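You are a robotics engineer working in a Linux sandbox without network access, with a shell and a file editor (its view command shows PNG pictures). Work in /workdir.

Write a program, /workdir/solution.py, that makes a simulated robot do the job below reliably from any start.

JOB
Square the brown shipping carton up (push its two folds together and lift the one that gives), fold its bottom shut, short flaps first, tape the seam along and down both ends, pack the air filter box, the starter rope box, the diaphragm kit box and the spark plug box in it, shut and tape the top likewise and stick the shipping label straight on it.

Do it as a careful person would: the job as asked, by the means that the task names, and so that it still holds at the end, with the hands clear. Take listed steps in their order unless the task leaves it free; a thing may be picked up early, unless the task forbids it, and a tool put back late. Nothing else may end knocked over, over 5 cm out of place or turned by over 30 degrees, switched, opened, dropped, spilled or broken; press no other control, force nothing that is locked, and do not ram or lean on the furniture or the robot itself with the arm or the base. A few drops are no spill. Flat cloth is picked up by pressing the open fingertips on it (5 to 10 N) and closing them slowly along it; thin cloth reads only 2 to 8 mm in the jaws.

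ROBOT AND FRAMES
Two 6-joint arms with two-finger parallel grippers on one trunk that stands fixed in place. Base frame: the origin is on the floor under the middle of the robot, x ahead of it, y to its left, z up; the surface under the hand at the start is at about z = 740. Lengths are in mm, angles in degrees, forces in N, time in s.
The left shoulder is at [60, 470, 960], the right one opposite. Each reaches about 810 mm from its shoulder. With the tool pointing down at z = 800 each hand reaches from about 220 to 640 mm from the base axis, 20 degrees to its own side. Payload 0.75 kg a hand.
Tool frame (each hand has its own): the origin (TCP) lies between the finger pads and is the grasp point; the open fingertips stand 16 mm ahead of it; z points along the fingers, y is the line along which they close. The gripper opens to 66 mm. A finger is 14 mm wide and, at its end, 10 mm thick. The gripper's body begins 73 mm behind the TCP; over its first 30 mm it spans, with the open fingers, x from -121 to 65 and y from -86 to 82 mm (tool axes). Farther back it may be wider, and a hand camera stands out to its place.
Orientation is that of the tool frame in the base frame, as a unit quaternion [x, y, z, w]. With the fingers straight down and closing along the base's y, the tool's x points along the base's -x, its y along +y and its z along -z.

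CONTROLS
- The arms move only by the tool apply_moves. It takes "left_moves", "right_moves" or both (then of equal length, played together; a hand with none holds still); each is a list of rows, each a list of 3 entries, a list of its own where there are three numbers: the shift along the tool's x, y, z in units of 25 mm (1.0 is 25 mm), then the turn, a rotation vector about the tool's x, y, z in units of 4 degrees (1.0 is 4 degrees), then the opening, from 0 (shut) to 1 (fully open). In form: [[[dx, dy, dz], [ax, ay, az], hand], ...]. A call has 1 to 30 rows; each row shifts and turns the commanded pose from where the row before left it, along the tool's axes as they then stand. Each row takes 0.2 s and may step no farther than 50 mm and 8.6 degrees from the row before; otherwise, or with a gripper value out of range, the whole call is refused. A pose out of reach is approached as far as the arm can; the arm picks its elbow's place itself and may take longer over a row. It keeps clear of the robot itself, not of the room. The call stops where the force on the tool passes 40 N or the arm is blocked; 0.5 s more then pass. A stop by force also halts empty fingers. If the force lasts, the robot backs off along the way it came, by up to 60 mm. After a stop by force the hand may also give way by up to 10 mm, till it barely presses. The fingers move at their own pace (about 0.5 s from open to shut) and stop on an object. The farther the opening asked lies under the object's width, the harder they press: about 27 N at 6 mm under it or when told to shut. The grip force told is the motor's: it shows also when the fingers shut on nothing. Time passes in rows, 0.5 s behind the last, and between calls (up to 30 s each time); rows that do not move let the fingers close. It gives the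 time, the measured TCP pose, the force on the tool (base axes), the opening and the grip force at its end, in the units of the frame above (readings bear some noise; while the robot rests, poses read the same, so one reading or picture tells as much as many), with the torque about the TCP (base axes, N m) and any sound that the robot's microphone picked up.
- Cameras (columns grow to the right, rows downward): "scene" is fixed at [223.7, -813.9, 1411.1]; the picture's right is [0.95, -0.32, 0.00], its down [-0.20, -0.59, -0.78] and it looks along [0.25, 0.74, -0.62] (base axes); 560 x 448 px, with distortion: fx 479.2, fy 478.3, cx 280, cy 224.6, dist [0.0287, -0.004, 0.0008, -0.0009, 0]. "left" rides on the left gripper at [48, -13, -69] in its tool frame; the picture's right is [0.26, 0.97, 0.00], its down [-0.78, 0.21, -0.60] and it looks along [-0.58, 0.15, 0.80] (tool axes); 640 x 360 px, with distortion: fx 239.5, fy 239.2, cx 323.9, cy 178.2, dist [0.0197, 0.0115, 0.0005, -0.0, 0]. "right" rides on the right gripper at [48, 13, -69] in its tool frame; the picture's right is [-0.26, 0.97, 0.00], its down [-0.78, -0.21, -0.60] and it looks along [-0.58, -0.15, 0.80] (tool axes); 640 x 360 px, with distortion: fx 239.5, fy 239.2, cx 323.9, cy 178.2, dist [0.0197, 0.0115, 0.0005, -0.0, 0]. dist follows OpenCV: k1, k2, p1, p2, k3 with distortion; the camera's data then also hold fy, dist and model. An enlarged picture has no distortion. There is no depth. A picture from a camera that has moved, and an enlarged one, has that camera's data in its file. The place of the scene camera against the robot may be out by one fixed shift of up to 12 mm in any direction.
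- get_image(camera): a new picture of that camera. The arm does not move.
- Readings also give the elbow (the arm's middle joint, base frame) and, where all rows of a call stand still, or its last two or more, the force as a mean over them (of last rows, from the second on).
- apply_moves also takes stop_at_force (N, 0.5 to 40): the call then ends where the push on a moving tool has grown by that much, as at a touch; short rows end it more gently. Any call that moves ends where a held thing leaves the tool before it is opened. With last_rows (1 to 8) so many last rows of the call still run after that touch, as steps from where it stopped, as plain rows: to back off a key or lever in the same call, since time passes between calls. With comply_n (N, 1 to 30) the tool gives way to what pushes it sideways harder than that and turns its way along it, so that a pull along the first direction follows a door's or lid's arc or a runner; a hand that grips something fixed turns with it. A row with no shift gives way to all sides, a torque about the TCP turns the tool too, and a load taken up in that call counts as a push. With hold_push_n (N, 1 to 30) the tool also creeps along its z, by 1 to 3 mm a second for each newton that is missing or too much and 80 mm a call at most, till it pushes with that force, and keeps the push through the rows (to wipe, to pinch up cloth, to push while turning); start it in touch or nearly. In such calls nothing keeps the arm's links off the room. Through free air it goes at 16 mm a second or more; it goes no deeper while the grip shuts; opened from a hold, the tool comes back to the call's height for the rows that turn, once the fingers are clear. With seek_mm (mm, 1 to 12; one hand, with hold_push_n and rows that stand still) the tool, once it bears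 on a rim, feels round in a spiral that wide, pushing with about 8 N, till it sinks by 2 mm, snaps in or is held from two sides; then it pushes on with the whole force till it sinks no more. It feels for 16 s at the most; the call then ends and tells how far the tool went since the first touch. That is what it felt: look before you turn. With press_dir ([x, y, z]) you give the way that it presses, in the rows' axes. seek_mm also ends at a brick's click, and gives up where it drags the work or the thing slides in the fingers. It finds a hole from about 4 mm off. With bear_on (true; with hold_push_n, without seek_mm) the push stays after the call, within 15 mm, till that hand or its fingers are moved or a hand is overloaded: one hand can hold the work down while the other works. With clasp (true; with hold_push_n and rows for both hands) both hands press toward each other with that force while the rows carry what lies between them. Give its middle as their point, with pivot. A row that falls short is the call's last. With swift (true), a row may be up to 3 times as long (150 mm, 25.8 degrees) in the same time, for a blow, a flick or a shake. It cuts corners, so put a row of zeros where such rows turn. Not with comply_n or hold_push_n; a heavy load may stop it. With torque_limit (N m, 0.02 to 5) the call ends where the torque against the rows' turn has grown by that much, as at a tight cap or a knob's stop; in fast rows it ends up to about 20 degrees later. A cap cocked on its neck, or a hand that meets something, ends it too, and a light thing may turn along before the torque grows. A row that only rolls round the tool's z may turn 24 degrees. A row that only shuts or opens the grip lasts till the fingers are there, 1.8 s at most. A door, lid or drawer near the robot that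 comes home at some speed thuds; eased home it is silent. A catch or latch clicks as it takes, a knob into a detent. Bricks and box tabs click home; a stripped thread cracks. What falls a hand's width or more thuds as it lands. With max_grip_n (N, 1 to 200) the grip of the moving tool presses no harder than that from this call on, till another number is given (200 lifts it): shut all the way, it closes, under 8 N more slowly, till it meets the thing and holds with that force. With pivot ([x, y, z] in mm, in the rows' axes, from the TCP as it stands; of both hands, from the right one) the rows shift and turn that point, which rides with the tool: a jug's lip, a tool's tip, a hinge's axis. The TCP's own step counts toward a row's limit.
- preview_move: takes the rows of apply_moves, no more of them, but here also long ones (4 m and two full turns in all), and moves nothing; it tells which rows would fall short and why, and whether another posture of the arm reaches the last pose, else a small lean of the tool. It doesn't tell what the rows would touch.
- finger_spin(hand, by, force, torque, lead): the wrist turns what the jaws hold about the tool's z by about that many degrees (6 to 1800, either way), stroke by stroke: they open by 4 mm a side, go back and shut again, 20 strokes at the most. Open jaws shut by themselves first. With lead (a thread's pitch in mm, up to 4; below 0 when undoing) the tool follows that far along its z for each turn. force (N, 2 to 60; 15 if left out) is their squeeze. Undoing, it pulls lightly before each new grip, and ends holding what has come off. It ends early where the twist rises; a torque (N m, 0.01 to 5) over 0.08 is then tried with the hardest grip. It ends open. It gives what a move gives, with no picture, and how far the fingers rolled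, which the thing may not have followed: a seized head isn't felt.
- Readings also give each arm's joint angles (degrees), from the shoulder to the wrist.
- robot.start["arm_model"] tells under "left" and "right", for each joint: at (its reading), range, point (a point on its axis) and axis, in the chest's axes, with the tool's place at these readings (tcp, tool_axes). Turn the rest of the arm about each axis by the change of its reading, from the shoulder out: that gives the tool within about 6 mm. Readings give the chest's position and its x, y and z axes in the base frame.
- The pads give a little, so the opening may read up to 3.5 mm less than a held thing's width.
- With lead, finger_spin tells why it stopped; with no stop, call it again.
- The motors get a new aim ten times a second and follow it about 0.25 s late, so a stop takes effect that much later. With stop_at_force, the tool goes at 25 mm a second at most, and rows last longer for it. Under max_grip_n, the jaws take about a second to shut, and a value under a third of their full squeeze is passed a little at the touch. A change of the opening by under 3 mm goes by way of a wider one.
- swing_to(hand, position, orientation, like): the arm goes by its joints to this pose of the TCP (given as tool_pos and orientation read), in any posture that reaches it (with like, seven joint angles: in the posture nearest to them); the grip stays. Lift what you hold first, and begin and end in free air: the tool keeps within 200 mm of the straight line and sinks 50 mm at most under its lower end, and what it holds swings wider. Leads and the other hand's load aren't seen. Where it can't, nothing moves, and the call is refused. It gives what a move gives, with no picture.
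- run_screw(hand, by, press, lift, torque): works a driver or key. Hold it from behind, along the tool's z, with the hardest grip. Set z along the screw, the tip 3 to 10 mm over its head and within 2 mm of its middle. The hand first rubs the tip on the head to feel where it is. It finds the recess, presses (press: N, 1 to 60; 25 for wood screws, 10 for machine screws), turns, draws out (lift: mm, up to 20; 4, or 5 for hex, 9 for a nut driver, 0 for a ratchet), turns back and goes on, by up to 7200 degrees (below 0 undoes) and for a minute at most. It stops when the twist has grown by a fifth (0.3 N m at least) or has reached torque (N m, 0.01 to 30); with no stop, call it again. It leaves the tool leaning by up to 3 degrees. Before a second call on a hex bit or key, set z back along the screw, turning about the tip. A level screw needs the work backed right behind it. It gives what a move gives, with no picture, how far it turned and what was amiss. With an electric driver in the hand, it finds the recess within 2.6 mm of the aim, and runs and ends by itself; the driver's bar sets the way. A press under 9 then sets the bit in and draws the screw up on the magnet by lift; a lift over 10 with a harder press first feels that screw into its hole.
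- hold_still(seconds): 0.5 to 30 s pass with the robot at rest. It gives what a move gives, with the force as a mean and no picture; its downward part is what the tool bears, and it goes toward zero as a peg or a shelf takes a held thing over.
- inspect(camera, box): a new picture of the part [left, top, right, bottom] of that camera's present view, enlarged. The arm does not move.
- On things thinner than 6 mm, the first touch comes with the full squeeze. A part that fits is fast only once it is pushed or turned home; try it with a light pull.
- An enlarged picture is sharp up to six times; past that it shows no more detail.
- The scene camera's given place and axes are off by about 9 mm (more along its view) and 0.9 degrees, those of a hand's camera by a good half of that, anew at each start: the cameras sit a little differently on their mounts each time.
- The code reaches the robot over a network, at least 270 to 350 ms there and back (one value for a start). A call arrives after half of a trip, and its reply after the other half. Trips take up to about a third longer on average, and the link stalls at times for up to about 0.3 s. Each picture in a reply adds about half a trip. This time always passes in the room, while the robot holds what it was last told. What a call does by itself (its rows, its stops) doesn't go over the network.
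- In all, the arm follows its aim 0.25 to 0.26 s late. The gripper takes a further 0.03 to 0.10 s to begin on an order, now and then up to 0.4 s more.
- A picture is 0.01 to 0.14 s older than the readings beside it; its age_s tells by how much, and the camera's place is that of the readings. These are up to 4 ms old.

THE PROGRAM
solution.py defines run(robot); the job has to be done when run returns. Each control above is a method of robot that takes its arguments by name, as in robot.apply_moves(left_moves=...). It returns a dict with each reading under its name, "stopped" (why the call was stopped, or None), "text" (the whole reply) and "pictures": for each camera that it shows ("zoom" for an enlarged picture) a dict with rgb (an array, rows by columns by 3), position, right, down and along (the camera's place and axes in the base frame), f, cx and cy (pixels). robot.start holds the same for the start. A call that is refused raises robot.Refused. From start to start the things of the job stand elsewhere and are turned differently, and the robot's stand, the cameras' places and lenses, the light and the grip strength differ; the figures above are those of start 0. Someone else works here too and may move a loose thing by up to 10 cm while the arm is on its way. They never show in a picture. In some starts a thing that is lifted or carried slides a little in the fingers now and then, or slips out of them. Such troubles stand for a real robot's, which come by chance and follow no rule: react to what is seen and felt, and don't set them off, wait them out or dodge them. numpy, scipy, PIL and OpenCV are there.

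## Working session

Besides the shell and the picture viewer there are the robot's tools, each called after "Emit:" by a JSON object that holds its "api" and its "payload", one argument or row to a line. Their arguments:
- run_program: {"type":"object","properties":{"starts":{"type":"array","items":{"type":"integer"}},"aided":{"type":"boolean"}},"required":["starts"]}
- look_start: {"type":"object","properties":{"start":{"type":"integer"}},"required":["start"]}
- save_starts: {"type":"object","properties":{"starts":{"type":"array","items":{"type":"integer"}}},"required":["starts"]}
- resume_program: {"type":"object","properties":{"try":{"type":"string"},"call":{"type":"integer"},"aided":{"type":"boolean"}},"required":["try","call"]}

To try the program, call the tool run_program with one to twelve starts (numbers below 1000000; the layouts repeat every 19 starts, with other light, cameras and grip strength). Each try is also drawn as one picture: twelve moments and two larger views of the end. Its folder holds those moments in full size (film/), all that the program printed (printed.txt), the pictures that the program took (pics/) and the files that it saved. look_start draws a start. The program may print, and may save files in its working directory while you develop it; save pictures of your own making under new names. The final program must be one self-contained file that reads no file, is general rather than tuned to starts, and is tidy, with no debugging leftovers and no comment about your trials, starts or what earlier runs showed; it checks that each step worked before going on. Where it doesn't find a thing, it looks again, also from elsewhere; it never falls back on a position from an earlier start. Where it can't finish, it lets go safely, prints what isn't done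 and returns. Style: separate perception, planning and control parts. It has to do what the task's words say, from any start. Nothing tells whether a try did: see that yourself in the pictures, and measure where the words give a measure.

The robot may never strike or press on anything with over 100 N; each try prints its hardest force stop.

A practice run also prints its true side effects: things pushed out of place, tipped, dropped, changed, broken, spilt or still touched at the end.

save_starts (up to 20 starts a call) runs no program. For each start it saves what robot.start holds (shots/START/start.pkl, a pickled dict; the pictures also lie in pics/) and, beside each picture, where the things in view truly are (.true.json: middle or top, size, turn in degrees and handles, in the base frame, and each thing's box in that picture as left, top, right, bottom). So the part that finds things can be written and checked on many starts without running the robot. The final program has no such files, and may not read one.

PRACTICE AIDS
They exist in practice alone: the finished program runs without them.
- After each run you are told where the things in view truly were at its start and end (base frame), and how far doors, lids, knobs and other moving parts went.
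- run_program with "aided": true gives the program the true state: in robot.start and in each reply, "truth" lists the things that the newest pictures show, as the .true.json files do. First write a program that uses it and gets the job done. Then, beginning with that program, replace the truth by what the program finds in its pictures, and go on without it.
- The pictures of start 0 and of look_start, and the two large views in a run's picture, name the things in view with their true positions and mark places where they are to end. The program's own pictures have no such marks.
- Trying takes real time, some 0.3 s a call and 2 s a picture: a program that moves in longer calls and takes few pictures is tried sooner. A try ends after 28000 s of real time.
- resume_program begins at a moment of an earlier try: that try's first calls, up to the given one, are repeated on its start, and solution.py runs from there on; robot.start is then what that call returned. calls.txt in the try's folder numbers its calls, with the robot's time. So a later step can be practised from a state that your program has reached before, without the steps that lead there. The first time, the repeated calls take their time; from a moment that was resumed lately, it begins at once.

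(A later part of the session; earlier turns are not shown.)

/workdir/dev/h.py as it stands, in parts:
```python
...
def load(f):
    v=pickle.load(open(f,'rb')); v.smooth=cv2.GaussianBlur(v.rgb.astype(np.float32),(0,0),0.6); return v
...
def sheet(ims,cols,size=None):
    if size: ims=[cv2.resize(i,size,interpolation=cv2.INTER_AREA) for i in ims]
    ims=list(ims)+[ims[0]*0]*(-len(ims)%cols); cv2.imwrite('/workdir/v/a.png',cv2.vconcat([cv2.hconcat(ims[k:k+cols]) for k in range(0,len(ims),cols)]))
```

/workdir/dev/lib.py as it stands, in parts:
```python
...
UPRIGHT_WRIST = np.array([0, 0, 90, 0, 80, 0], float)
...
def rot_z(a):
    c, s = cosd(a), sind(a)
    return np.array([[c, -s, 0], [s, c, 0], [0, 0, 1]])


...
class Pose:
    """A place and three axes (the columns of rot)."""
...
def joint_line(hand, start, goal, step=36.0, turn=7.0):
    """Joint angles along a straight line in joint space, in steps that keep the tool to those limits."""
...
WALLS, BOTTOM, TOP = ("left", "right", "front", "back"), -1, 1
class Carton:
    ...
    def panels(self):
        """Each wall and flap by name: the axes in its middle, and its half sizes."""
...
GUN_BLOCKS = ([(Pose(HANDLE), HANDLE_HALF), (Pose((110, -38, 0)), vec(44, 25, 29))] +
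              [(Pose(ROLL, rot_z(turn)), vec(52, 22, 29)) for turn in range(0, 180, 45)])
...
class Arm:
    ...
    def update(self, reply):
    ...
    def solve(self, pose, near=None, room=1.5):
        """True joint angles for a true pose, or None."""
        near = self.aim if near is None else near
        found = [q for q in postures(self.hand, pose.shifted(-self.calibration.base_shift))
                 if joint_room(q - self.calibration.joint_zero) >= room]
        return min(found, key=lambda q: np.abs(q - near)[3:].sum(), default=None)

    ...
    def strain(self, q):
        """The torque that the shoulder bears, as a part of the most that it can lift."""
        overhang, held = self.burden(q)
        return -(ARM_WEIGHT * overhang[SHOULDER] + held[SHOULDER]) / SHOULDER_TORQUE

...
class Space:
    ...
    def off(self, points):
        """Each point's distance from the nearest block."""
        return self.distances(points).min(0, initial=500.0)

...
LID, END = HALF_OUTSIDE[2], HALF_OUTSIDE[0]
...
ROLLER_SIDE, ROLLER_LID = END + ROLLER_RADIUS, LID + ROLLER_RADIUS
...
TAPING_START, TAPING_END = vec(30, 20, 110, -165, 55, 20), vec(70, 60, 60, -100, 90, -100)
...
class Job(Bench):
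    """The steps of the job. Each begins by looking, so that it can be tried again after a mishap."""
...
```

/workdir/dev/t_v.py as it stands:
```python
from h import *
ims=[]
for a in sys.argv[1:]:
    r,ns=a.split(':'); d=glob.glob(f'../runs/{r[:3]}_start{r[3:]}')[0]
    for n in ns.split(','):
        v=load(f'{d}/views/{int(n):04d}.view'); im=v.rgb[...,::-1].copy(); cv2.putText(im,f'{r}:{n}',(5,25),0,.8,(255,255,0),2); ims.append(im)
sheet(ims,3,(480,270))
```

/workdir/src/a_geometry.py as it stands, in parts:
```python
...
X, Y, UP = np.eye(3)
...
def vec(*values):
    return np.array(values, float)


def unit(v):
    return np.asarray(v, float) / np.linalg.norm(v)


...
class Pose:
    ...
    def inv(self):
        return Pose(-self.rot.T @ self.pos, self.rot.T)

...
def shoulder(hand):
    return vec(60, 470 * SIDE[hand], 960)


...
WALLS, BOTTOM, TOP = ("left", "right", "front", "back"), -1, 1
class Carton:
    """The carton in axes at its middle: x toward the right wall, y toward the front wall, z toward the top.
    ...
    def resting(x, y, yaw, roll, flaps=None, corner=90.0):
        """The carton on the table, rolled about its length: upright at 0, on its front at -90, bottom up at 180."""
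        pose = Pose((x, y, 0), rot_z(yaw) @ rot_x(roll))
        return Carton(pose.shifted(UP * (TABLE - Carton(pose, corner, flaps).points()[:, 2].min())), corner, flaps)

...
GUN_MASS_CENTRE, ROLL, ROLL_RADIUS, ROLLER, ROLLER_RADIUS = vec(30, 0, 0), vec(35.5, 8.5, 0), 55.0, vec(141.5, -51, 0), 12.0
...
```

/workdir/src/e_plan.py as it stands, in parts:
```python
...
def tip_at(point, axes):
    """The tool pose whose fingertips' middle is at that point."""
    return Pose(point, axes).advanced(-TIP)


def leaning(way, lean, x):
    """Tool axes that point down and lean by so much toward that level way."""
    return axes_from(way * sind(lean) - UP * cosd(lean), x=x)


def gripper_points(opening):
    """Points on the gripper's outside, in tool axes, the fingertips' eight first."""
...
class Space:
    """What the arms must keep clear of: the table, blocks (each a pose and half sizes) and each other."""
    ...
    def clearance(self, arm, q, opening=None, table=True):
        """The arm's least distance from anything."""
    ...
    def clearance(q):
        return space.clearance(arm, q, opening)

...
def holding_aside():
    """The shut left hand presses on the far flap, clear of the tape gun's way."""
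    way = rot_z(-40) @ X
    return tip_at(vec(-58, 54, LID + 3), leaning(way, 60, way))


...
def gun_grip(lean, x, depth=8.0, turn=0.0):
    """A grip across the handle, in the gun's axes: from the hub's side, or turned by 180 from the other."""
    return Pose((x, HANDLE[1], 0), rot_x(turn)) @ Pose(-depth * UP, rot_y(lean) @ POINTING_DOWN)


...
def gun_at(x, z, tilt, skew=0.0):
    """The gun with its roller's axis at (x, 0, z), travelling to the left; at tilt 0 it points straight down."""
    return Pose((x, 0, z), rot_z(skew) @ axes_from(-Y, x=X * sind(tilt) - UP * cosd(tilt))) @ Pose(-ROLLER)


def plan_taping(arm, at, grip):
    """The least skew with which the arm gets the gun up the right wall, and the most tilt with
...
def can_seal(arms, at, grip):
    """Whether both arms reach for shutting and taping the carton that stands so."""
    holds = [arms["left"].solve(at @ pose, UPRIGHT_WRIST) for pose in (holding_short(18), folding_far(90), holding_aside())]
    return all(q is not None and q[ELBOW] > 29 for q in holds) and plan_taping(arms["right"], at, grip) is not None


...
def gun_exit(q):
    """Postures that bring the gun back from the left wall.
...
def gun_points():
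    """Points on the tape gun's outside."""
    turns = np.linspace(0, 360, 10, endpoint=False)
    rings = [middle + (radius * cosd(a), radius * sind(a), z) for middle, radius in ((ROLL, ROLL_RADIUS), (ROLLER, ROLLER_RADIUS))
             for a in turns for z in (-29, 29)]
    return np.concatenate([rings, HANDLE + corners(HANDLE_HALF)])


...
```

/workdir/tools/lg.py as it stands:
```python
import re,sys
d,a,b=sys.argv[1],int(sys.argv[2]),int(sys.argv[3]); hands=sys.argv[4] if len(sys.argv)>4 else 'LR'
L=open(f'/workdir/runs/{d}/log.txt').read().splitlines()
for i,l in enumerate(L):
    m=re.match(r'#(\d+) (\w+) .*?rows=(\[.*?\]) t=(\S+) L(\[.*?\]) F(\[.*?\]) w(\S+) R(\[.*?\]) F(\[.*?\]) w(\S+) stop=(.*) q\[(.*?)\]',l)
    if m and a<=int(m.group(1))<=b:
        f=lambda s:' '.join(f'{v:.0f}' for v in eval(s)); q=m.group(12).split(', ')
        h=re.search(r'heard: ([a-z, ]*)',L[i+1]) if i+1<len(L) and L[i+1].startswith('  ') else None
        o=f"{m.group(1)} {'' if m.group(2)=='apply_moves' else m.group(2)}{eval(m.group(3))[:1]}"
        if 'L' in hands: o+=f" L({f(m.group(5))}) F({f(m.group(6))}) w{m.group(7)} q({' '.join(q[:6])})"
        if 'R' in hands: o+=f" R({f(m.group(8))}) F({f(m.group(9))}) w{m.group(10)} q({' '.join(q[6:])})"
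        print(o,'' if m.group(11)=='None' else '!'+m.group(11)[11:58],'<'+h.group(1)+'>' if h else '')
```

View /workdir/v/a.png

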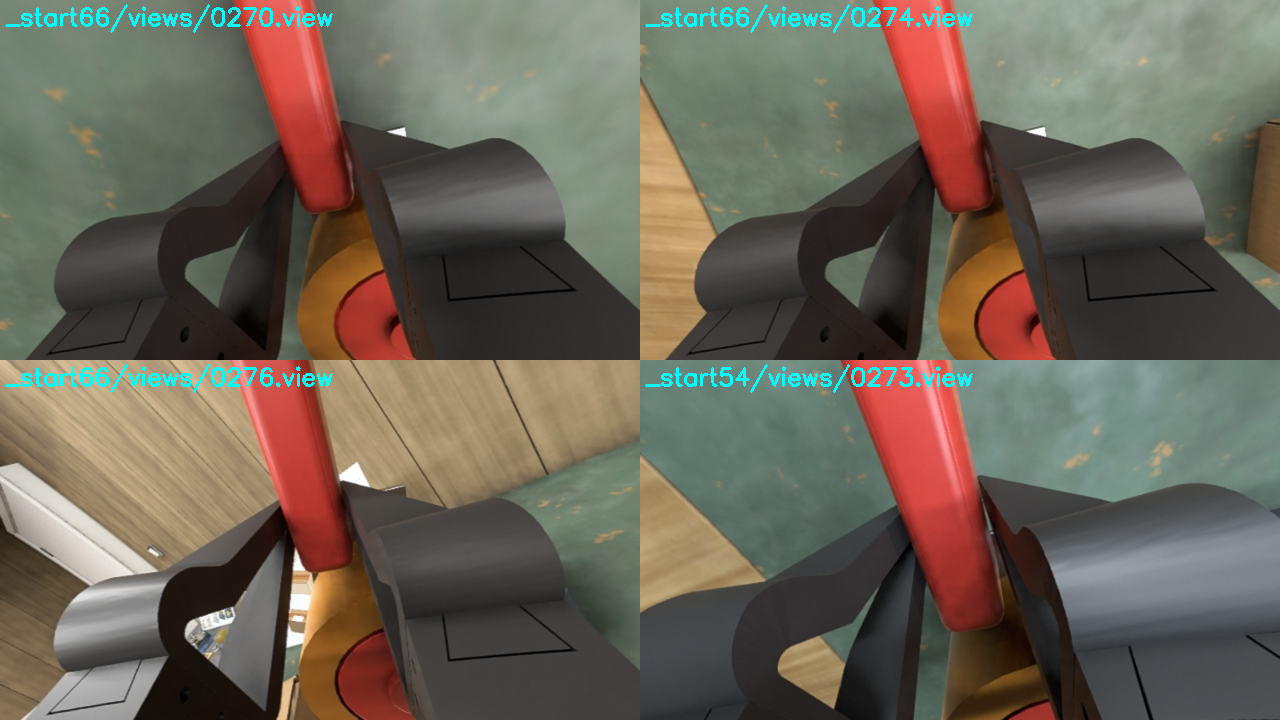

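```bash
cd /workdir/dev; cat > t.py <<'E'
from h import *
d=pickle.load(open('../runs/075_start66/ck_s4.pkl','rb')); rig=d['rig']; arm=rig.right; arms=rig.arms
arm.weight=None
for spec in ((13,-39,-6),(12,-52,8),(0,-42,0),(-10,-38,4),(-20,-36,6),(-28,-35,6)):
    g=gun_grip(*spec); arm.weight=(g.inv()@GUN_MASS_CENTRE,4.5); print(spec)
    for roll in (180,0):
        o=[]
        for x,y,yaw in itertools.product((400,420,440,460),(-70,-50,-28,-10),(-55,-62,-70)):
            at=Carton.resting(x,y,yaw,roll,{(w,TOP):0 for w in WALLS}).standing
            if can_seal(arms,at,g): o.append((x,y,yaw))
        at=Carton.resting(416,-30,-63,roll,{(w,TOP):0 for w in WALLS}).standing
        r=[]
        for t in (52,60,68,76,84):
            q=arm.solve(at@gun_at(-ROLLER_SIDE-5,LID-45,t)@g,TAPING_END); r.append(None if q is None else (t,q.round().astype(int).tolist(),round(arm.strain(q),2)))
        print('  ',roll,len(o),o[:9]); print('      ',r)
E
python3 t.py | cut -c1-260; grep -n "JOINT_RANGE =" -A2 ../src/a_geometry.py
```

```text
(13, -39, -6)
   180 17 [(400, -50, -55), (400, -50, -62), (400, -50, -70), (400, -28, -62), (400, -28, -70), (400, -10, -62), (400, -10, -70), (420, -28, -62), (420, -28, -70)]
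       [(52, [82, 51, 61, -120, 53, -107], np.float64(1.07)), (60, [83, 55, 56, -118, 51, -117], np.float64(1.09)), (68, [83, 60, 50, -115, 50, -127], np.float64(1.11)), (76, [84, 64, 45, -112, 49, -138], np.float64(1.13)), (84, [84, 68, 40, -109, 48, -148], n
   0 17 [(400, -50, -55), (400, -50, -62), (400, -50, -70), (400, -28, -62), (400, -28, -70), (400, -10, -62), (400, -10, -70), (420, -28, -62), (420, -28, -70)]
       [(52, [82, 51, 61, -120, 53, -107], np.float64(1.07)), (60, [83, 55, 56, -118, 51, -117], np.float64(1.09)), (68, [83, 60, 50, -115, 50, -127], np.float64(1.11)), (76, [84, 64, 45, -112, 49, -138], np.float64(1.13)), (84, [84, 68, 40, -109, 48, -148], n
(12, -52, 8)
   180 14 [(400, -50, -55), (400, -50, -62), (400, -50, -70), (400, -28, -62), (400, -28, -70), (400, -10, -62), (420, -28, -62), (420, -28, -70), (420, -10, -55)]
       [(52, [81, 55, 52, -115, 50, -114], np.float64(1.09)), (60, [82, 60, 45, -112, 49, -125], np.float64(1.12)), (68, [83, 66, 37, -108, 48, -137], np.float64(1.14)), None, None]
   0 14 [(400, -50, -55), (400, -50, -62), (400, -50, -70), (400, -28, -62), (400, -28, -70), (400, -10, -62), (420, -28, -62), (420, -28, -70), (420, -10, -55)]
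       [(52, [81, 55, 52, -115, 50, -114], np.float64(1.09)), (60, [82, 60, 45, -112, 49, -125], np.float64(1.12)), (68, [83, 66, 37, -108, 48, -137], np.float64(1.14)), None, None]
(0, -42, 0)
   180 7 [(400, -50, -62), (400, -50, -70), (400, -28, -62), (400, -10, -62), (420, -28, -62), (420, -10, -62), (440, -10, -62)]
       [(52, [84, 58, 43, -97, 57, -130], np.float64(1.09)), (60, [85, 65, 31, -94, 58, -143], np.float64(1.12)), None, None, None]
   0 7 [(400, -50, -62), (400, -50, -70), (400, -28, -62), (400, -10, -62), (420, -28, -62), (420, -10, -62), (440, -10, -62)]
       [(52, [84, 58, 43, -97, 57, -130], np.float64(1.09)), (60, [85, 65, 31, -94, 58, -143], np.float64(1.12)), None, None, None]
(-10, -38, 4)
   180 2 [(400, -28, -62), (420, -28, -62)]
       [None, None, None, None, None]
   0 2 [(400, -28, -62), (420, -28, -62)]
       [None, None, None, None, None]
(-20, -36, 6)
   180 0 []
       [None, None, None, None, None]
   0 0 []
       [None, None, None, None, None]
(-28, -35, 6)
   180 0 []
       [None, None, None, None, None]
   0 0 []
       [None, None, None, None, None]
32:JOINT_RANGE = np.array([[-175, 175], [-104, 70], [2, 178], [-175, 175], [-105, 126], [-175, 175]], float)
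33-ELBOW_OFFSET, UPPER_ARM, FOREARM, WRIST_TO_TCP = 59.5, 300.0, 300.0, 199.7
34-UPRIGHT_WRIST = np.array([0, 0, 90, 0, 80, 0], float)
```

```bash
cd /workdir/dev; cat > t.py <<'E'
from h import *
d=pickle.load(open('../runs/075_start66/ck_s4.pkl','rb')); rig=d['rig']; arm=rig.right; arms=rig.arms; L=rig.left
shut={(w,e):90.0 for w in WALLS for e in (TOP,BOTTOM)}
for spec in ((13,-39,-6),(18,-39,-7),(22,-39,-7)):
    g=gun_grip(*spec); arm.weight=(g.inv()@GUN_MASS_CENTRE,4.5); arm.load=g.inv()@gun_points(); print(spec); arm.opening=22
    o=[]
    for x,y,yaw in itertools.product((400,420,440),(-50,-28,-10),(-55,-62,-70)):
        at=Carton.resting(x,y,yaw,0,shut).standing
        if can_seal(arms,at,g): o.append((x,y,yaw,plan_taping(arm,at,g)[0]))
    print(len(o),o)
    for roll,fl in ((180,{(w,BOTTOM):90. for w in WALLS}),(0,shut)):
        c=Carton.resting(416,-30,-63,roll,fl); at=c.standing
        L.aim=L.solve(at@holding_aside(),UPRIGHT_WRIST); L.opening=0
        for t in (52,68,76,84,90):
            q=arm.solve(at@gun_at(-ROLLER_SIDE+5,LID-40,t)@g,TAPING_END)
            if q is None: continue
            ld=arm.load; arm.load=(); s1=Space(list(c.panels().values())).clearance(arm,q); arm.load=ld
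            s2=Space([],[L]).clearance(arm,q,table=False)
            way=[q]+gun_exit(q); tr=[p for a,b in zip(way,way[1:]) for p in joint_line('right',a,b,step=10)]
            sp=Space(list(c.panels().values()))
            print('  ',roll,t,q.round(),'carton',round(s1),'left',round(s2),'exit strain',[round(arm.strain(p),2) for p in way],'clr',[round(sp.clearance(arm,p)) for p in tr[:12:2]],round(min(sp.clearance(arm,p) for p in tr[12:])))
E
python3 t.py | sed 's/np.float64//g' | cut -c1-260
```

```text
(13, -39, -6)
20 [(400, -50, -55, -12), (400, -50, -62, -5), (400, -50, -70, 0), (400, -28, -55, -9), (400, -28, -62, -3), (400, -28, -70, 0), (400, -10, -55, -8), (400, -10, -62, -1), (420, -50, -62, -6), (420, -50, -70, 0), (420, -28, -55, -10), (420, -28, -62, -4), (420,
   180 52 [  81.   49.   65. -121.   53. -105.] carton 32 left -6 exit strain [(1.05), (1.06), (1.01), (0.89), (0.7), (0.75)] clr [0, 8, 16, 29, 43, 58] 74
   180 68 [  83.   57.   55. -117.   50. -125.] carton 40 left -7 exit strain [(1.09), (1.11), (1.07), (0.93), (0.78), (0.75)] clr [0, 6, 13, 22, 34, 47] 60
   180 76 [  83.   61.   50. -114.   49. -135.] carton 38 left -21 exit strain [(1.11), (1.13), (1.09), (0.95), (0.81), (0.75)] clr [-1, 5, 11, 17, 28, 40] 43
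   180 84 [  84.   65.   46. -112.   48. -145.] carton 15 left -11 exit strain [(1.12), (1.15), (1.11), (0.96), (0.84), (0.75)] clr [-1, 4, 9, 16, 27, 38] 9
   180 90 [  84.   68.   43. -110.   47. -152.] carton 7 left -6 exit strain [(1.13), (1.15), (1.12), (0.96), (0.86), (0.75)] clr [-2, 3, 7, 14, 22, 21] -2
   0 52 [  81.   57.   64. -126.   57.  -97.] carton 32 left -6 exit strain [(1.06), (1.1), (1.05), (0.93), (0.78), (0.75)] clr [1, 10, 19, 31, 45, 61] 76
   0 68 [  83.   66.   52. -121.   53. -118.] carton 5 left -7 exit strain [(1.1), (1.14), (1.1), (0.96), (0.84), (0.75)] clr [0, 8, 16, 25, 37, 51] 65
(18, -39, -7)
22 [(400, -50, -55, -10), (400, -50, -62, -3), (400, -50, -70, 0), (400, -28, -55, -7), (400, -28, -62, -1), (400, -28, -70, 0), (400, -10, -55, -6), (400, -10, -62, 0), (400, -10, -70, 0), (420, -50, -62, -4), (420, -50, -70, 0), (420, -28, -55, -8), (420, -2
   180 52 [  80.   48.   68. -130.   53.  -98.] carton 28 left -6 exit strain [(1.05), (1.05), (1.0), (0.88), (0.69), (0.75)] clr [0, 8, 16, 29, 43, 59] 74
   180 68 [  81.   55.   60. -126.   48. -117.] carton 35 left -7 exit strain [(1.09), (1.1), (1.06), (0.92), (0.76), (0.75)] clr [0, 6, 13, 21, 33, 46] 60
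   180 76 [  82.   58.   56. -123.   46. -127.] carton 38 left -21 exit strain [(1.1), (1.13), (1.09), (0.94), (0.79), (0.75)] clr [-1, 6, 11, 19, 30, 43] 55
   180 84 [  82.   62.   52. -120.   45. -136.] carton 18 left -11 exit strain [(1.12), (1.14), (1.11), (0.95), (0.82), (0.75)] clr [-1, 4, 10, 17, 28, 39] 42
   180 90 [  83.   64.   50. -118.   44. -144.] carton 11 left -6 exit strain [(1.12), (1.15), (1.12), (0.96), (0.83), (0.75)] clr [-1, 4, 8, 16, 25, 37] 22
   0 52 [  80.   57.   67. -134.   58.  -91.] carton 28 left -6 exit strain [(1.06), (1.1), (1.05), (0.93), (0.78), (0.75)] clr [1, 10, 19, 32, 47, 62] 78
   0 68 [  81.   64.   57. -130.   52. -110.] carton 8 left -7 exit strain [(1.1), (1.14), (1.1), (0.96), (0.83), (0.75)] clr [0, 8, 16, 26, 38, 52] 67
   0 76 [  82.   68.   52. -127.   50. -120.] carton -5 left -21 exit strain [(1.11), (1.15), (1.12), (0.96), (0.86), (0.75)] clr [0, 7, 14, 21, 32, 45] 56
(22, -39, -7)
22 [(400, -50, -55, -8), (400, -50, -62, -1), (400, -50, -70, 0), (400, -28, -55, -6), (400, -28, -62, 0), (400, -28, -70, 0), (400, -10, -55, -4), (400, -10, -62, 0), (400, -10, -70, 0), (420, -50, -62, -2), (420, -50, -70, 0), (420, -28, -55, -7), (420, -28,
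   180 52 [  79.   48.   70. -137.   53.  -92.] carton 22 left -6 exit strain [(1.05), (1.04), (0.99), (0.88), (0.69), (0.75)] clr [0, 8, 16, 28, 42, 58] 73
   180 68 [  80.   54.   63. -133.   47. -111.] carton 26 left -7 exit strain [(1.08), (1.1), (1.06), (0.92), (0.75), (0.75)] clr [0, 6, 13, 22, 35, 49] 63
   180 76 [  81.   57.   60. -130.   45. -120.] carton 27 left -21 exit strain [(1.1), (1.12), (1.08), (0.93), (0.78), (0.75)] clr [-1, 6, 12, 19, 31, 44] 57
   180 84 [  81.   60.   57. -127.   42. -130.] carton 20 left -11 exit strain [(1.11), (1.14), (1.11), (0.95), (0.8), (0.75)] clr [-1, 4, 10, 17, 27, 39] 51
   180 90 [  82.   62.   54. -125.   41. -137.] carton 15 left -6 exit strain [(1.12), (1.15), (1.12), (0.95), (0.82), (0.75)] clr [-1, 4, 9, 16, 26, 38] 40
   0 52 [  79.   57.   69. -140.   59.  -86.] carton 22 left -6 exit strain [(1.06), (1.1), (1.05), (0.93), (0.78), (0.75)] clr [1, 10, 19, 32, 47, 63] 79
   0 68 [  80.   63.   60. -137.   52. -105.] carton 4 left -7 exit strain [(1.09), (1.14), (1.1), (0.96), (0.83), (0.75)] clr [0, 8, 15, 25, 37, 51] 65
   0 76 [  81.   66.   56. -135.   49. -114.] carton -8 left -21 exit strain [(1.11), (1.16), (1.12), (0.96), (0.85), (0.75)] clr [-3, 7, 14, 22, 33, 46] 59
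```

```bash
cd /workdir/dev; grep -n "^BOXES" -A4 ../src/a_geometry.py | cut -c1-200; cat > t.py <<'E'
from h import *
d=pickle.load(open('../runs/075_start57/ck_s2.pkl','rb')); rig=d['rig']; job=Job(rig); vars(job).update(d['state']['job'])
arm=rig.left
for R in (712,726,740,750,760,770,780):
    o=[]
    for lean in (40,45,49,53,57,61,65,70):
        out=unit(vec(576,-447,0)); p=shoulder('left')+R*out; p[2]=774
        r=[arm.solve(tip_at(p+hh*UP,leaning(out,lean,-out)),UPRIGHT_WRIST,3) for hh in (0,40)]
        if all(q is not None for q in r): o.append(f"{lean}: sh{r[0][1]:.0f} e{r[0][2]:.0f} w{r[0][4]:.0f}/{r[1][4]:.0f} s{arm.strain(r[0]):.2f}/{arm.strain(r[1]):.2f}")
    print(R,' | '.join(o))
E
python3 t.py; python3 ../tools/lg.py 075_start57 109 121 R; grep -n "stop=[^N]" ../runs/075_start57/log.txt | head
```

```text
356:BOXES = {"air filter box": vec(42, 28, 17), "starter rope box": vec(33, 27, 15),
357-         "diaphragm kit box": vec(36, 24, 11), "spark plug box": vec(44, 13, 13)}
358-BOX_COLOURS = dict(zip(BOXES, ("blue", "green", "red", "yellow")))
359-LABEL_LEVEL, LABEL_HALF = TABLE + 75, vec(38, 57, 0)
360-FEEDER, FEEDER_HALF = vec(0, 26, -37.5), vec(60, 59, 37.5)
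712 40: sh62 e50 w29/33 s0.91/0.90 | 45: sh60 e57 w19/23 s0.90/0.89 | 49: sh59 e61 w11/15 s0.89/0.88 | 53: sh58 e65 w4/8 s0.88/0.87 | 57: sh58 e68 w-3/1 s0.87/0.87 | 61: sh58 e70 w-9/-6 s0.87/0.86 | 65: sh59 e72 w-16/-12 s0.86/0.86 | 70: sh60 e73 w-24/-20 s0.86/0.85
726 40: sh66 e40 w33/37 s0.93/0.92 | 45: sh63 e49 w23/26 s0.92/0.91 | 49: sh62 e54 w15/19 s0.91/0.90 | 53: sh61 e58 w8/11 s0.90/0.89 | 57: sh61 e62 w1/4 s0.89/0.89 | 61: sh61 e64 w-6/-3 s0.89/0.88 | 65: sh62 e66 w-13/-10 s0.88/0.88 | 70: sh63 e68 w-21/-18 s0.88/0.87
740 49: sh66 e46 w19/22 s0.93/0.92 | 53: sh64 e51 w11/15 s0.92/0.91 | 57: sh64 e55 w4/7 s0.91/0.91 | 61: sh64 e58 w-3/0 s0.91/0.90 | 65: sh64 e60 w-10/-7 s0.90/0.90 | 70: sh65 e62 w-17/-15 s0.90/0.89
750 57: sh66 e50 w7/10 s0.92/0.92 | 61: sh66 e53 w-0/3 s0.92/0.92 | 65: sh66 e56 w-7/-4 s0.91/0.91
760 
770 
780 
110 [16] R(346 -478 1045) F(-0 -1 0) w66.1 q(-2 -15 109 1 83 -4)  
111 [16] R(633 -91 850) F(-7 -5 0) w0.0 q(33 55 48 0 42 -1)  
112 [2] R(635 -94 815) F(2 1 1) w0.0 q(33 58 50 0 37 -2)  
113 [1] R(633 -96 808) F(1 1 1) w0.0 q(33 58 51 1 36 -2)  
114 [1] R(630 -98 801) F(-4 -3 2) w0.0 q(33 58 51 1 37 -2)  
115 [1] R(630 -96 802) F(2 1 2) w0.0 q(33 58 51 1 36 -2)  
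116 [30] R(484 85 774) F(-7 -10 1) w0.0 q(52 69 35 2 44 -2)  
117 [8] R(510 75 836) F(1 0 -4) w0.0 q(50 64 34 1 47 -2)  
118 [28] R(343 -478 1045) F(4 0 2) w0.0 q(-3 -16 110 1 84 -4)  
119 [16] R(341 -478 1044) F(4 -1 0) w0.0 q(-3 -16 110 1 84 -4)  
121 [5] R(341 -478 1044) F(3 0 -0) w0.0 q(-3 -16 110 1 84 -4)  
```

```bash
cd /workdir/dev; ls ../runs/075_start57/views | tr '\n' ' '; python3 t_v.py 07557:109,120,122; tail -5 ../runs/075_start57/printed.txt; ls ../runs/075_start57 ../runs/075_start57/film
```

```text
0004.view 0006.view 0008.view 0011.view 0014.view 0016.view 0018.view 0020.view 0023.view 0025.view 0028.view 0031.view 0033.view 0035.view 0037.view 0042.view 0044.view 0046.view 0049.view 0051.view 0058.view 0075.view 0094.view 0109.view 0120.view 0122.view 0128.view 0134.view 0140.view Mishap: there is no way to get at the air filter box.
Mishap: there is no way to get at the air filter box.
Mishap: there is no way to get at the air filter box.
Mishap: there is no way to get at the air filter box.
NOT DONE from 2 making room
../runs/075_start57:
calls.txt
ck_s1.pkl
ck_s2.pkl
film
film.png
log.txt
notes.txt
pics
printed.txt
solution.py
views

../runs/075_start57/film:
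00_0s.png
01_25s.png
02_52s.png
03_81s.png
04_111s.png
05_135s.png
06_165s.png
07_196s.png
08_231s.png
09_278s.png
10_304s.png
11_337s.png
```

View /workdir/v/a.png

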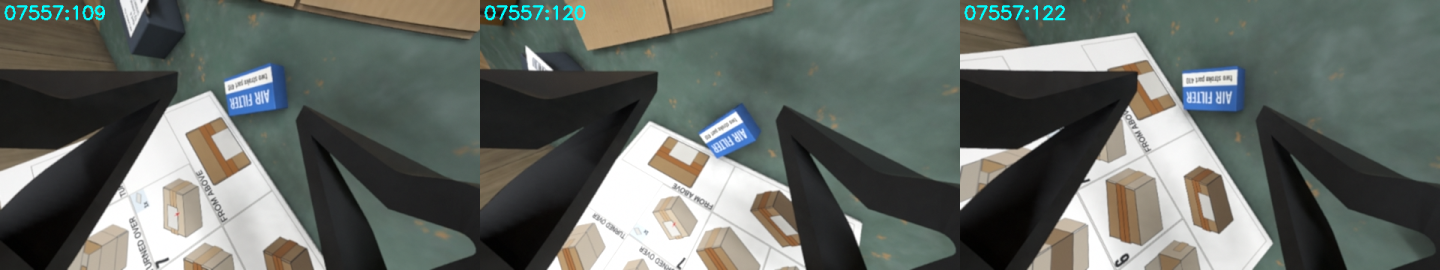

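```bash
cd /workdir; sed -n '/^def gone_from/,/^class TableMap/p' src/c_things.py; sed -n '/^def find_box/,/^def find_label/p' src/c_things.py; grep -n "gun_grip\b\|, grip)\|, grip," src/f_job.py dev/dry_all.py dev/full.py | cut -c1-170
```

```text
def gone_from(view, parts):
    """Whether the view shows bare table where those parts should be."""
    cover = grown(silhouette(view, parts), -10) & ~view.masks["robot"]
    return (cover & view.masks["table"]).sum() > 0.04 * cover.sum() + 100


def tape_share(views, points, normal, across):
    """At what share of the points a view shows another hue than on the card 45 mm to their side; None if none shows them."""
    shown, differs = np.zeros((2, len(points)), bool)
    for view in views:
        for side in (1, -1):
            pair = view.project(np.stack([points + 8 * side * across, points + 48 * side * across]))
            sight = view.pose.pos - points
            clear = (view.shows(pair) & ~at_pixels(view.masks["robot"], pair)).all(0) & (sight @ normal > 0.3 * np.linalg.norm(sight, axis=1))
            logs = np.log(sample(view.smooth, pair) + 4)
            hues = logs[..., ::2] - logs[..., 1:2]
            shown |= clear
            differs |= clear & (np.linalg.norm(hues[0] - hues[1], axis=1) > 0.09)
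    return differs.sum() / shown.sum() if shown.sum() >= 3 else None


class TableMap:
def find_box(view, name, near=None, tumbled=False, others=()):
    """A box on the table outside the other things' blocks, as its pose and half sizes, or None.

    One that has tumbled may lie on any face.
    """
    def pose(values, half):
        return on_table(*values, TABLE + half[2])

    flat, found = BOXES[name], []
    for patch, place in patches(view, BOX_COLOURS[name], TABLE + 1.3 * flat[2], 2 * np.sqrt(flat[0] * flat[1]), near, gaps=0.2):
        if any(off_block(place, *block) < 15 for block in others):
            continue
        for handicap, half in zip((0, 0.08, 0.08), (flat, flat[[0, 2, 1]], flat[[1, 2, 0]]) if tumbled else (flat,)):
            for blob in (with_pale_print(view, patch), patch):
                reach = np.sqrt(blob.sum()) / 5
                fit = best_fit([Fit([(view, blob)], lambda values: [pose(values, half) @ corners(half)], (*place[:2], yaw), (30, 30, 40),
                                    (max(reach, 8), max(reach / 2, 5), 4), 1 + reach / 12) for yaw in (0, 45, 90, 135)], seen=0.5, met=0.6)
                if fit:
                    found.append((fit.met - handicap, (pose(fit.values, half), half)))
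                    if fit.met > 0.85:
                        break
    return max(found, key=lambda pair: pair[0])[1] if found else None


def box_in_carton(view, name, carton):
    """Whether the view shows the box's colour inside the open carton."""
    inside = carton.standing @ (corners(vec(HALF_LENGTH, HALF_WIDTH, 0))[::2] + SHORT_HINGE * UP)
    return (view.masks[BOX_COLOURS[name]] & silhouette(view, [inside])).sum() > 150


def find_label(view, near=None, level=LABEL_LEVEL):
src/f_job.py:199:        self.gun_home = self.gun_grip = self.gun_in_hand = self.gun_view = self.box_in_hand = self.label_roll = None
src/f_job.py:233:        self.box_in_hand, arm.load = (name, half, grip), grip.inv() @ corners(half)
src/f_job.py:245:        rig, (name, half, grip) = self.rig, self.box_in_hand
src/f_job.py:249:        pose = next(filter(None, (plan_parking(rig.left, half, grip, self.table, free, self.space(), later) for free in areas)), None)
src/f_job.py:517:        arms, grip = self.rig.arms, self.gun_grip
src/f_job.py:518:        spot = planned(plan_sealing(arms, roll, self.carton.flaps, grip, self.space("carton")), "stand the carton for taping")
src/f_job.py:523:            if square and abs(self.carton.roll) == roll and all(can_seal(arms, at @ drift, grip) for drift in SEALING_DRIFTS):
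src/f_job.py:598:    def choose_gun_grip(self):
src/f_job.py:601:        self.gun_grip = FORWARD_GRIP if self.rig.right.squeeze < WEAK_SQUEEZE else DEEP_GRIP
src/f_job.py:616:    def lift_gun(self, grip, like=UPRIGHT_WRIST):
src/f_job.py:664:            grip = plan_gun_grip(arm, self.gun, self.gun_grip, self.space(arms=True))
src/f_job.py:679:        self.lift_gun(self.gun_grip)
src/f_job.py:681:            self.go("right", ready @ self.gun_grip, like=TAPING_START)
src/f_job.py:683:                return self.hold_gun(self.gun_grip.inv())
src/f_job.py:692:        return at @ gun_at(x, z, tilt, skew) @ self.gun_grip, at.rot @ push
src/f_job.py:757:        skew, tilt = planned(plan_taping(self.rig.right, at, self.gun_grip), "get the tape gun round the carton")
src/f_job.py:779:        if not self.gun_grip:
src/f_job.py:780:            self.choose_gun_grip()
dev/dry_all.py:31:    def choose_gun_grip(s): s.gun_grip=(DEEP_GRIP,FORWARD_GRIP)[int(os.environ.get("G",0))]
```

```bash
cd /workdir; python3 tools/lg.py 075_start66 524 541 LR | cut -c1-200; python3 tools/lg.py 075_start66 448 453 LR | cut -c1-200; cd dev;  cat > t.py <<'E'
from h import *
ims=[]
fs=sorted(glob.glob('../runs/075_start66/pics/*_scene.png')); print([f[-13:-10] for f in fs[-16:]])
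for f in fs[-9:-3]:
    im=cv2.imread(f); im=cv2.resize(im[60:260,110:350],(480,400),interpolation=cv2.INTER_CUBIC); cv2.putText(im,f[-13:-10],(5,25),0,.8,(255,255,0),2); ims.append(im)
sheet(ims,3)
E
python3 t.py
```

```text
524 [3] L(392 -1 934) F(-0 0 18) w35.5 q(52 23 96 28 18 144) R(487 -181 1109) F(-3 -4 6) w21.8 q(42 7 122 -156 56 -12)  <rip>
525 [12] L(392 -1 934) F(-1 -0 18) w35.5 q(52 23 96 28 18 144) R(451 -102 1114) F(-2 -4 6) w21.8 q(53 11 115 -145 57 -31)  <rip, rip>
526 [10] L(441 57 953) F(-6 2 -0) w0.4 q(30 33 82 66 63 76) R(452 -102 1114) F(-1 -5 5) w21.8 q(54 11 115 -145 57 -31)  
527 [5] L(439 58 927) F(0 -2 20) w0.4 q(31 35 83 66 62 73) R(452 -101 1114) F(-0 -2 5) w21.8 q(54 11 115 -145 57 -31)  
528 [23] L(439 58 927) F(0 -0 20) w0.4 q(31 35 83 66 62 73) R(376 59 1110) F(-0 -6 4) w21.8 q(72 27 89 -127 56 -72)  <rip, rip, rip>
530 [27] L(442 61 927) F(2 3 19) w0.4 q(30 35 83 66 62 71) R(328 172 1068) F(-2 -13 1) w21.8 q(79 46 62 -118 52 -114)  <rip, rip>
532 [3] L(442 61 927) F(2 2 19) w0.4 q(30 35 83 66 62 70) R(324 176 1061) F(-2 -12 4) w22.3 q(79 47 61 -119 53 -116)  
534 [2] L(442 61 927) F(2 1 19) w0.4 q(30 35 83 66 62 70) R(325 181 1058) F(-2 -13 2) w22.5 q(79 49 58 -117 53 -118)  
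536 [2] L(442 62 927) F(1 3 21) w0.4 q(30 35 83 66 62 70) R(327 185 1057) F(-1 -14 2) w23.0 q(80 50 56 -116 52 -120)  
538 [2] L(444 63 927) F(1 4 21) w0.4 q(30 35 83 66 62 70) R(329 188 1056) F(-1 -16 0) w22.9 q(80 52 53 -114 52 -122)  
540 [2] L(444 63 927) F(-0 4 20) w7.4 q(30 35 83 66 62 70) R(329 189 1056) F(-0 -15 0) w22.9 q(80 52 53 -114 52 -122)  
541 [8] L(444 70 1002) F(1 -1 -4) w7.9 q(29 28 79 63 67 82) R(302 201 1048) F(-1 -6 -2) w22.4 q(82 52 53 -114 52 -118)  
448 [23] L(440 58 927) F(-2 1 19) w0.0 q(30 35 83 66 62 73) R(374 59 1111) F(-0 -6 5) w21.8 q(72 27 90 -127 56 -72)  <rip, rip, rip>
450 [27] L(440 58 927) F(2 -1 20) w0.0 q(30 35 83 66 62 73) R(312 179 1057) F(-1 -9 -4) w21.8 q(80 46 62 -117 52 -111)  <rip, rip>
452 [3] L(440 58 927) F(1 -1 20) w0.0 q(30 35 83 66 62 73) R(311 183 1046) F(-2 -9 -3) w21.8 q(80 48 61 -117 52 -112)  
['498', '511', '512', '513', '529', '540', '543', '554', '568', '570', '572', '574', '576', '578', '592', '594']
```

View /workdir/v/a.png

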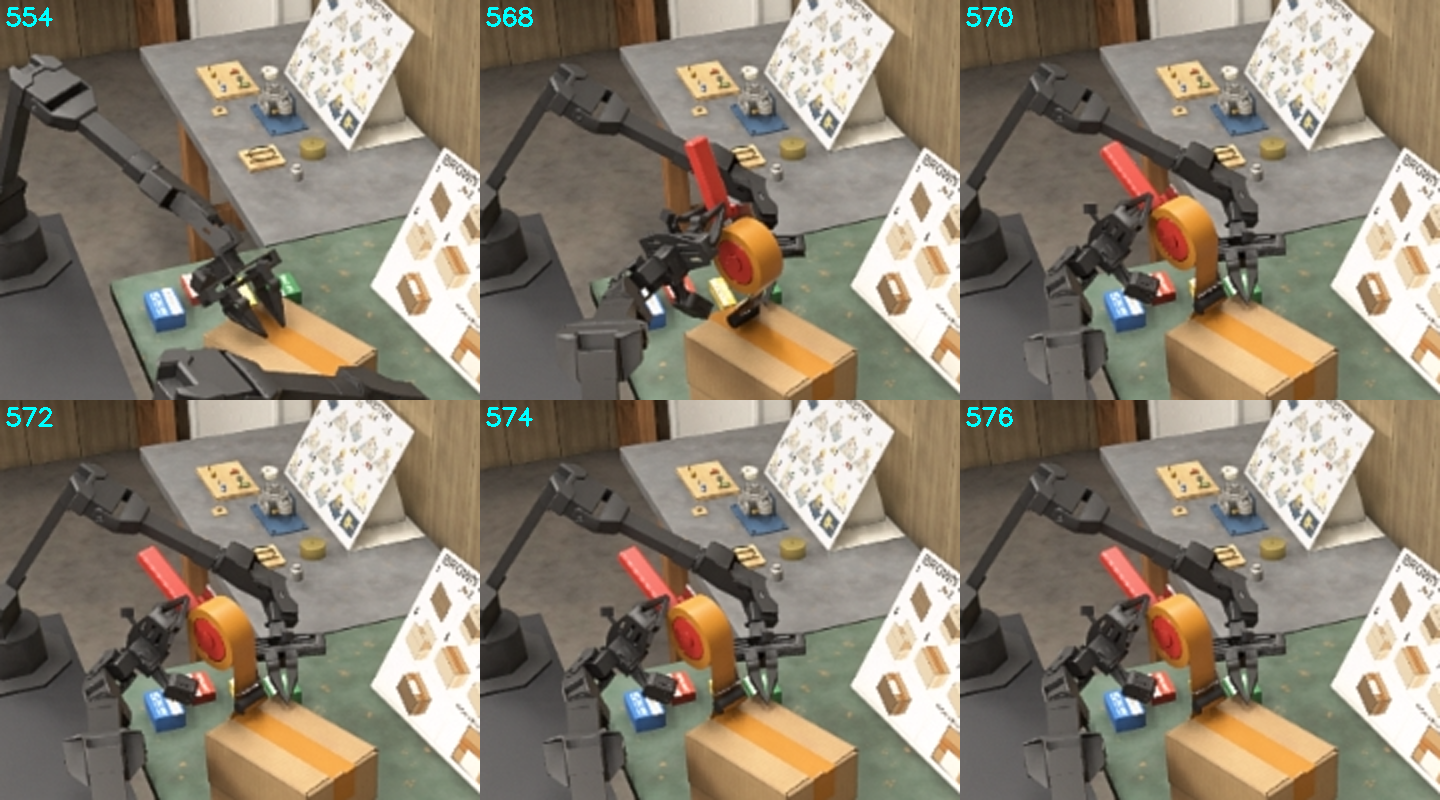

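```bash
cd /workdir; sed -n '/^def holding_aside/,/^def spreading/p' src/e_plan.py; grep -n "^HALF_\|^CARD\|HINGE" src/a_geometry.py | head -5; cd dev; cat > t.py <<'E'
from h import *
H=holding_aside(); print(H.pos,H.rot); print((H@gripper_points(0))[:24].round())
E
python3 t.py; grep -h "roller true\[-[5-9]\|roller true\[-1[01]" ../runs/0[67]*/notes.txt | sed 's/.*roller true//' | cut -c1-48 | tail -32
```

```text
def holding_aside():
    """The shut left hand presses on the far flap, clear of the tape gun's way."""
    way = rot_z(-40) @ X
    return tip_at(vec(-58, 54, LID + 3), leaning(way, 60, way))


def spreading(hand, angle):
238:HALF_LENGTH, HALF_WIDTH, CARD, FLAP = 110.0, 75.0, 3.5, 76.2
239:LONG_HINGE, SHORT_HINGE = 50.8, 46.8
240:HALF_OUTSIDE = vec(HALF_LENGTH + CARD, HALF_WIDTH + CARD, LONG_HINGE + CARD / 2)
278:        hinge = SHORT_HINGE if name in ("left", "right") else LONG_HINGE
286:            half, hinge = (HALF_WIDTH, SHORT_HINGE) if name in ("left", "right") else (HALF_LENGTH, LONG_HINGE)
[-68.6  62.9  63.5] [[ 0.4 -0.6  0.7]
 [-0.3 -0.8 -0.6]
 [ 0.9  0.  -0.5]]
[[ -56.   53.   59.]
 [ -56.   53.   59.]
 [ -60.   49.   59.]
 [ -53.   57.   59.]
 [ -60.   55.   52.]
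 [ -60.   55.   52.]
 [ -63.   51.   52.]
 [ -56.   59.   52.]
 [ -70.   64.   83.]
 [ -70.   64.   83.]
 [ -79.   54.   83.]
 [ -61.   75.   83.]
 [ -83.   75.   56.]
 [ -83.   75.   56.]
 [ -92.   64.   56.]
 [ -74.   85.   56.]
 [ -84.   76.  109.]
 [ -84.   76.  109.]
 [ -98.   59.  109.]
 [ -70.   93.  109.]
 [-106.   94.   58.]
 [-106.   94.   58.]
 [-120.   78.   58.]
 [ -92.  111.   58.]]
[-74.   5.  63.] t22 s0 bel[-73.   3.  67.] t23 
[-71.   2.  63.] t22 s1 bel[-72.   0.  62.] t23 
[-68.   2.  64.] t23 s2 bel[-70.   2.  67.] t23 
[-69.   2.  64.] t23 s1 bel[-69.   2.  66.] t23 
[-76.   1.  63.] t22 s1 bel[-74.  -1.  65.] t23 
[-72.   7.  63.] t23 s1 bel[-70.   3.  65.] t23 
[-75.   0.  63.] t22 s1 bel[-73.   0.  65.] t23 
[-71.   5.  64.] t23 s1 bel[-71.   4.  67.] t23 
[-72.   2.  63.] t22 s0 bel[-74.  -1.  65.] t23 
[-65.   9.  64.] t25 s1 bel[-67.   4.  60.] t25 
[-64.   7.  64.] t23 s1 bel[-68.   6.  72.] t24 
[-70.   1.  64.] t23 s1 bel[-71.   2.  67.] t23 
[-76.   6.  63.] t21 s0 bel[-76.   1.  65.] t22 
[-73.   5.  63.] t22 s0 bel[-74.   1.  63.] t23 
[-70.   3.  64.] t23 s1 bel[-71.   4.  64.] t23 
[-69.   3.  64.] t23 s0 bel[-69.   4.  67.] t23 
[-71.   2.  63.] t23 s1 bel[-71.   3.  67.] t23 
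[-68.   4.  64.] t23 s0 bel[-70.   3.  67.] t24 
[-68.   5.  63.] t23 s2 bel[-69.   5.  67.] t23 
[-67.   5.  64.] t24 s2 bel[-67.   3.  65.] t24 
[-69.   6.  63.] t23 s0 bel[-71.   3.  68.] t23 
[-71.   4.  63.] t23 s2 bel[-72.  -0.  63.] t23 
[-68.   8.  64.] t23 s-1 bel[-70.   4.  62.] t23
[-67.   8.  64.] t24 s-0 bel[-70.   2.  62.] t23
[-68.   9.  64.] t23 s-0 bel[-70.   4.  61.] t23
[-103.   11.   70.] t54 s-1 bel[-106.   12.   65
[-99.  10.  72.] t58 s-1 bel[-106.   12.   64.] 
[-99.  11.  74.] t60 s-3 bel[-109.   13.   63.] 
[-100.   12.   75.] t61 s-5 bel[-112.   15.   61
[-99.  14.  77.] t62 s-5 bel[-114.   17.   61.] 
[-69.   3.  64.] t23 s2 bel[-69.   3.  65.] t24 
[-65.   7.  64.] t25 s2 bel[-64.   6.  65.] t25 
```

```bash
cd /workdir/dev; cat > t.py <<'E'
from h import *
shut={(w,e):90.0 for w in WALLS for e in (TOP,BOTTOM)}
runs=['075_start66','075_start74','075_start54','072_start45','072_start48','072_start76','071_start41','071_start42','070_start19','070_start22']
jobs=[]
for r in runs:
    d=pickle.load(open(f'../runs/{r}/ck_s2.pkl','rb')); job=Job(d['rig']); vars(job).update(d['state']['job']); jobs.append(job)
rig=jobs[0].rig; L=rig.left
def dense(op):
    g=gripper_points(op); rail=[(x,y,z) for x in (-23,0,23) for y in np.linspace(-86,86,12) for z in (-73,-85,-98)]
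    return np.concatenate([g,rail])
for ang,y,lean,x in ((-40,54,60,-58),(-48,56,60,-58),(-55,56,60,-58),(-55,56,60,-45),(-62,56,60,-58),(-55,58,50,-58)):
    way=rot_z(ang)@X; H=tip_at(vec(x,y,LID+3),leaning(way,lean,way)); pts=H@dense(0)
    o=[]
    for xx,z,t in ((-60,64,20),(-100,64,32),(-110,64,50),(-125,50,60),(-125,30,76),(-125,5,58),(-125,5,76)):
        G=gun_at(xx,z,t); o.append(round(Space([(G@p,h) for p,h in GUN_BLOCKS]+[(G@Pose((30,-20,-25)),vec(80,30,4))]).off(pts).min()))
    b=[]
    for roll,fl in ((180,{(w,BOTTOM):90. for w in WALLS}),(0,shut)):
        at=Carton.resting(420,-30,-63,roll,fl).standing; q=L.solve(at@H,UPRIGHT_WRIST)
        b.append((q.round().astype(int).tolist(),[round(Space(j.board).clearance(L,q,0,table=False)) for j in jobs]))
    print((ang,y,lean,x),'gun',o); print('    ',b[0]); print('    ',b[1])
E
python3 t.py
```

```text
Traceback (most recent call last):
  File "/workdir/dev/t.py", line 6, in <module>
    d=pickle.load(open(f'../runs/{r}/ck_s2.pkl','rb')); job=Job(d['rig']); vars(job).update(d['state']['job']); jobs.append(job)
                  ~~~~^^^^^^^^^^^^^^^^^^^^^^^^^^^^^^^
FileNotFoundError: [Errno 2] No such file or directory: '../runs/070_start19/ck_s2.pkl'
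```

```bash
cd /workdir/dev; sed -i "s/^runs=.*/runs=[f[8:-10] for f in sorted(glob.glob('..\/runs\/0[67]*\/ck_s2.pkl'))][-16:]; print([r[9:] for r in runs])/" t.py; python3 t.py
```

```text
['42', '47', '57', '45', '48', '54', '66', '76', '57', '76', '57', '76', '54', '57', '66', '74']
(-40, 54, 60, -58) gun [20, 12, 1, 1, 1, 1, 7]
     ([30, 36, 82, 69, 63, 72], [179, 188, 188, 214, 127, 170, 188, 188, 145, 188, 137, 188, 170, 145, 188, 170])
     ([30, 43, 84, 74, 60, 62], [155, 164, 164, 188, 98, 146, 164, 164, 141, 164, 131, 164, 146, 141, 164, 146])
(-48, 56, 60, -58) gun [22, 24, 18, 18, 18, 18, 19]
     ([29, 40, 73, 64, 72, 73], [169, 178, 178, 214, 113, 161, 178, 178, 135, 178, 126, 178, 161, 135, 178, 161])
     ([29, 48, 75, 68, 68, 64], [145, 154, 154, 205, 85, 135, 154, 154, 135, 154, 126, 154, 135, 135, 154, 135])
(-55, 56, 60, -58) gun [22, 26, 31, 31, 31, 31, 32]
     ([29, 45, 65, 62, 80, 73], [151, 161, 161, 214, 93, 145, 161, 161, 134, 161, 125, 161, 148, 134, 161, 154])
     ([29, 52, 66, 63, 76, 65], [126, 136, 136, 208, 68, 121, 136, 136, 134, 136, 124, 136, 124, 134, 136, 127])
(-55, 56, 60, -45) gun [22, 30, 31, 31, 32, 31, 35]
     ([30, 48, 60, 61, 80, 76], [146, 155, 155, 220, 87, 137, 155, 155, 141, 155, 133, 155, 139, 141, 155, 145])
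     ([30, 54, 62, 63, 76, 68], [120, 130, 130, 214, 62, 112, 130, 130, 140, 130, 131, 130, 115, 140, 130, 121])
(-62, 56, 60, -58) gun [23, 26, 35, 39, 45, 45, 45]
     ([29, 51, 54, 60, 88, 74], [132, 142, 142, 214, 75, 124, 142, 142, 135, 142, 126, 142, 126, 135, 142, 131])
     ([29, 57, 56, 60, 83, 67], [107, 117, 117, 212, 50, 99, 117, 117, 134, 117, 125, 117, 101, 134, 117, 108])
(-55, 58, 50, -58) gun [24, 27, 23, 23, 24, 23, 28]
     ([31, 43, 62, 51, 78, 80], [159, 168, 168, 229, 107, 154, 168, 168, 156, 168, 147, 168, 156, 156, 168, 160])
     ([31, 49, 65, 53, 72, 72], [135, 144, 144, 212, 83, 130, 144, 144, 143, 144, 133, 144, 132, 143, 144, 132])
```

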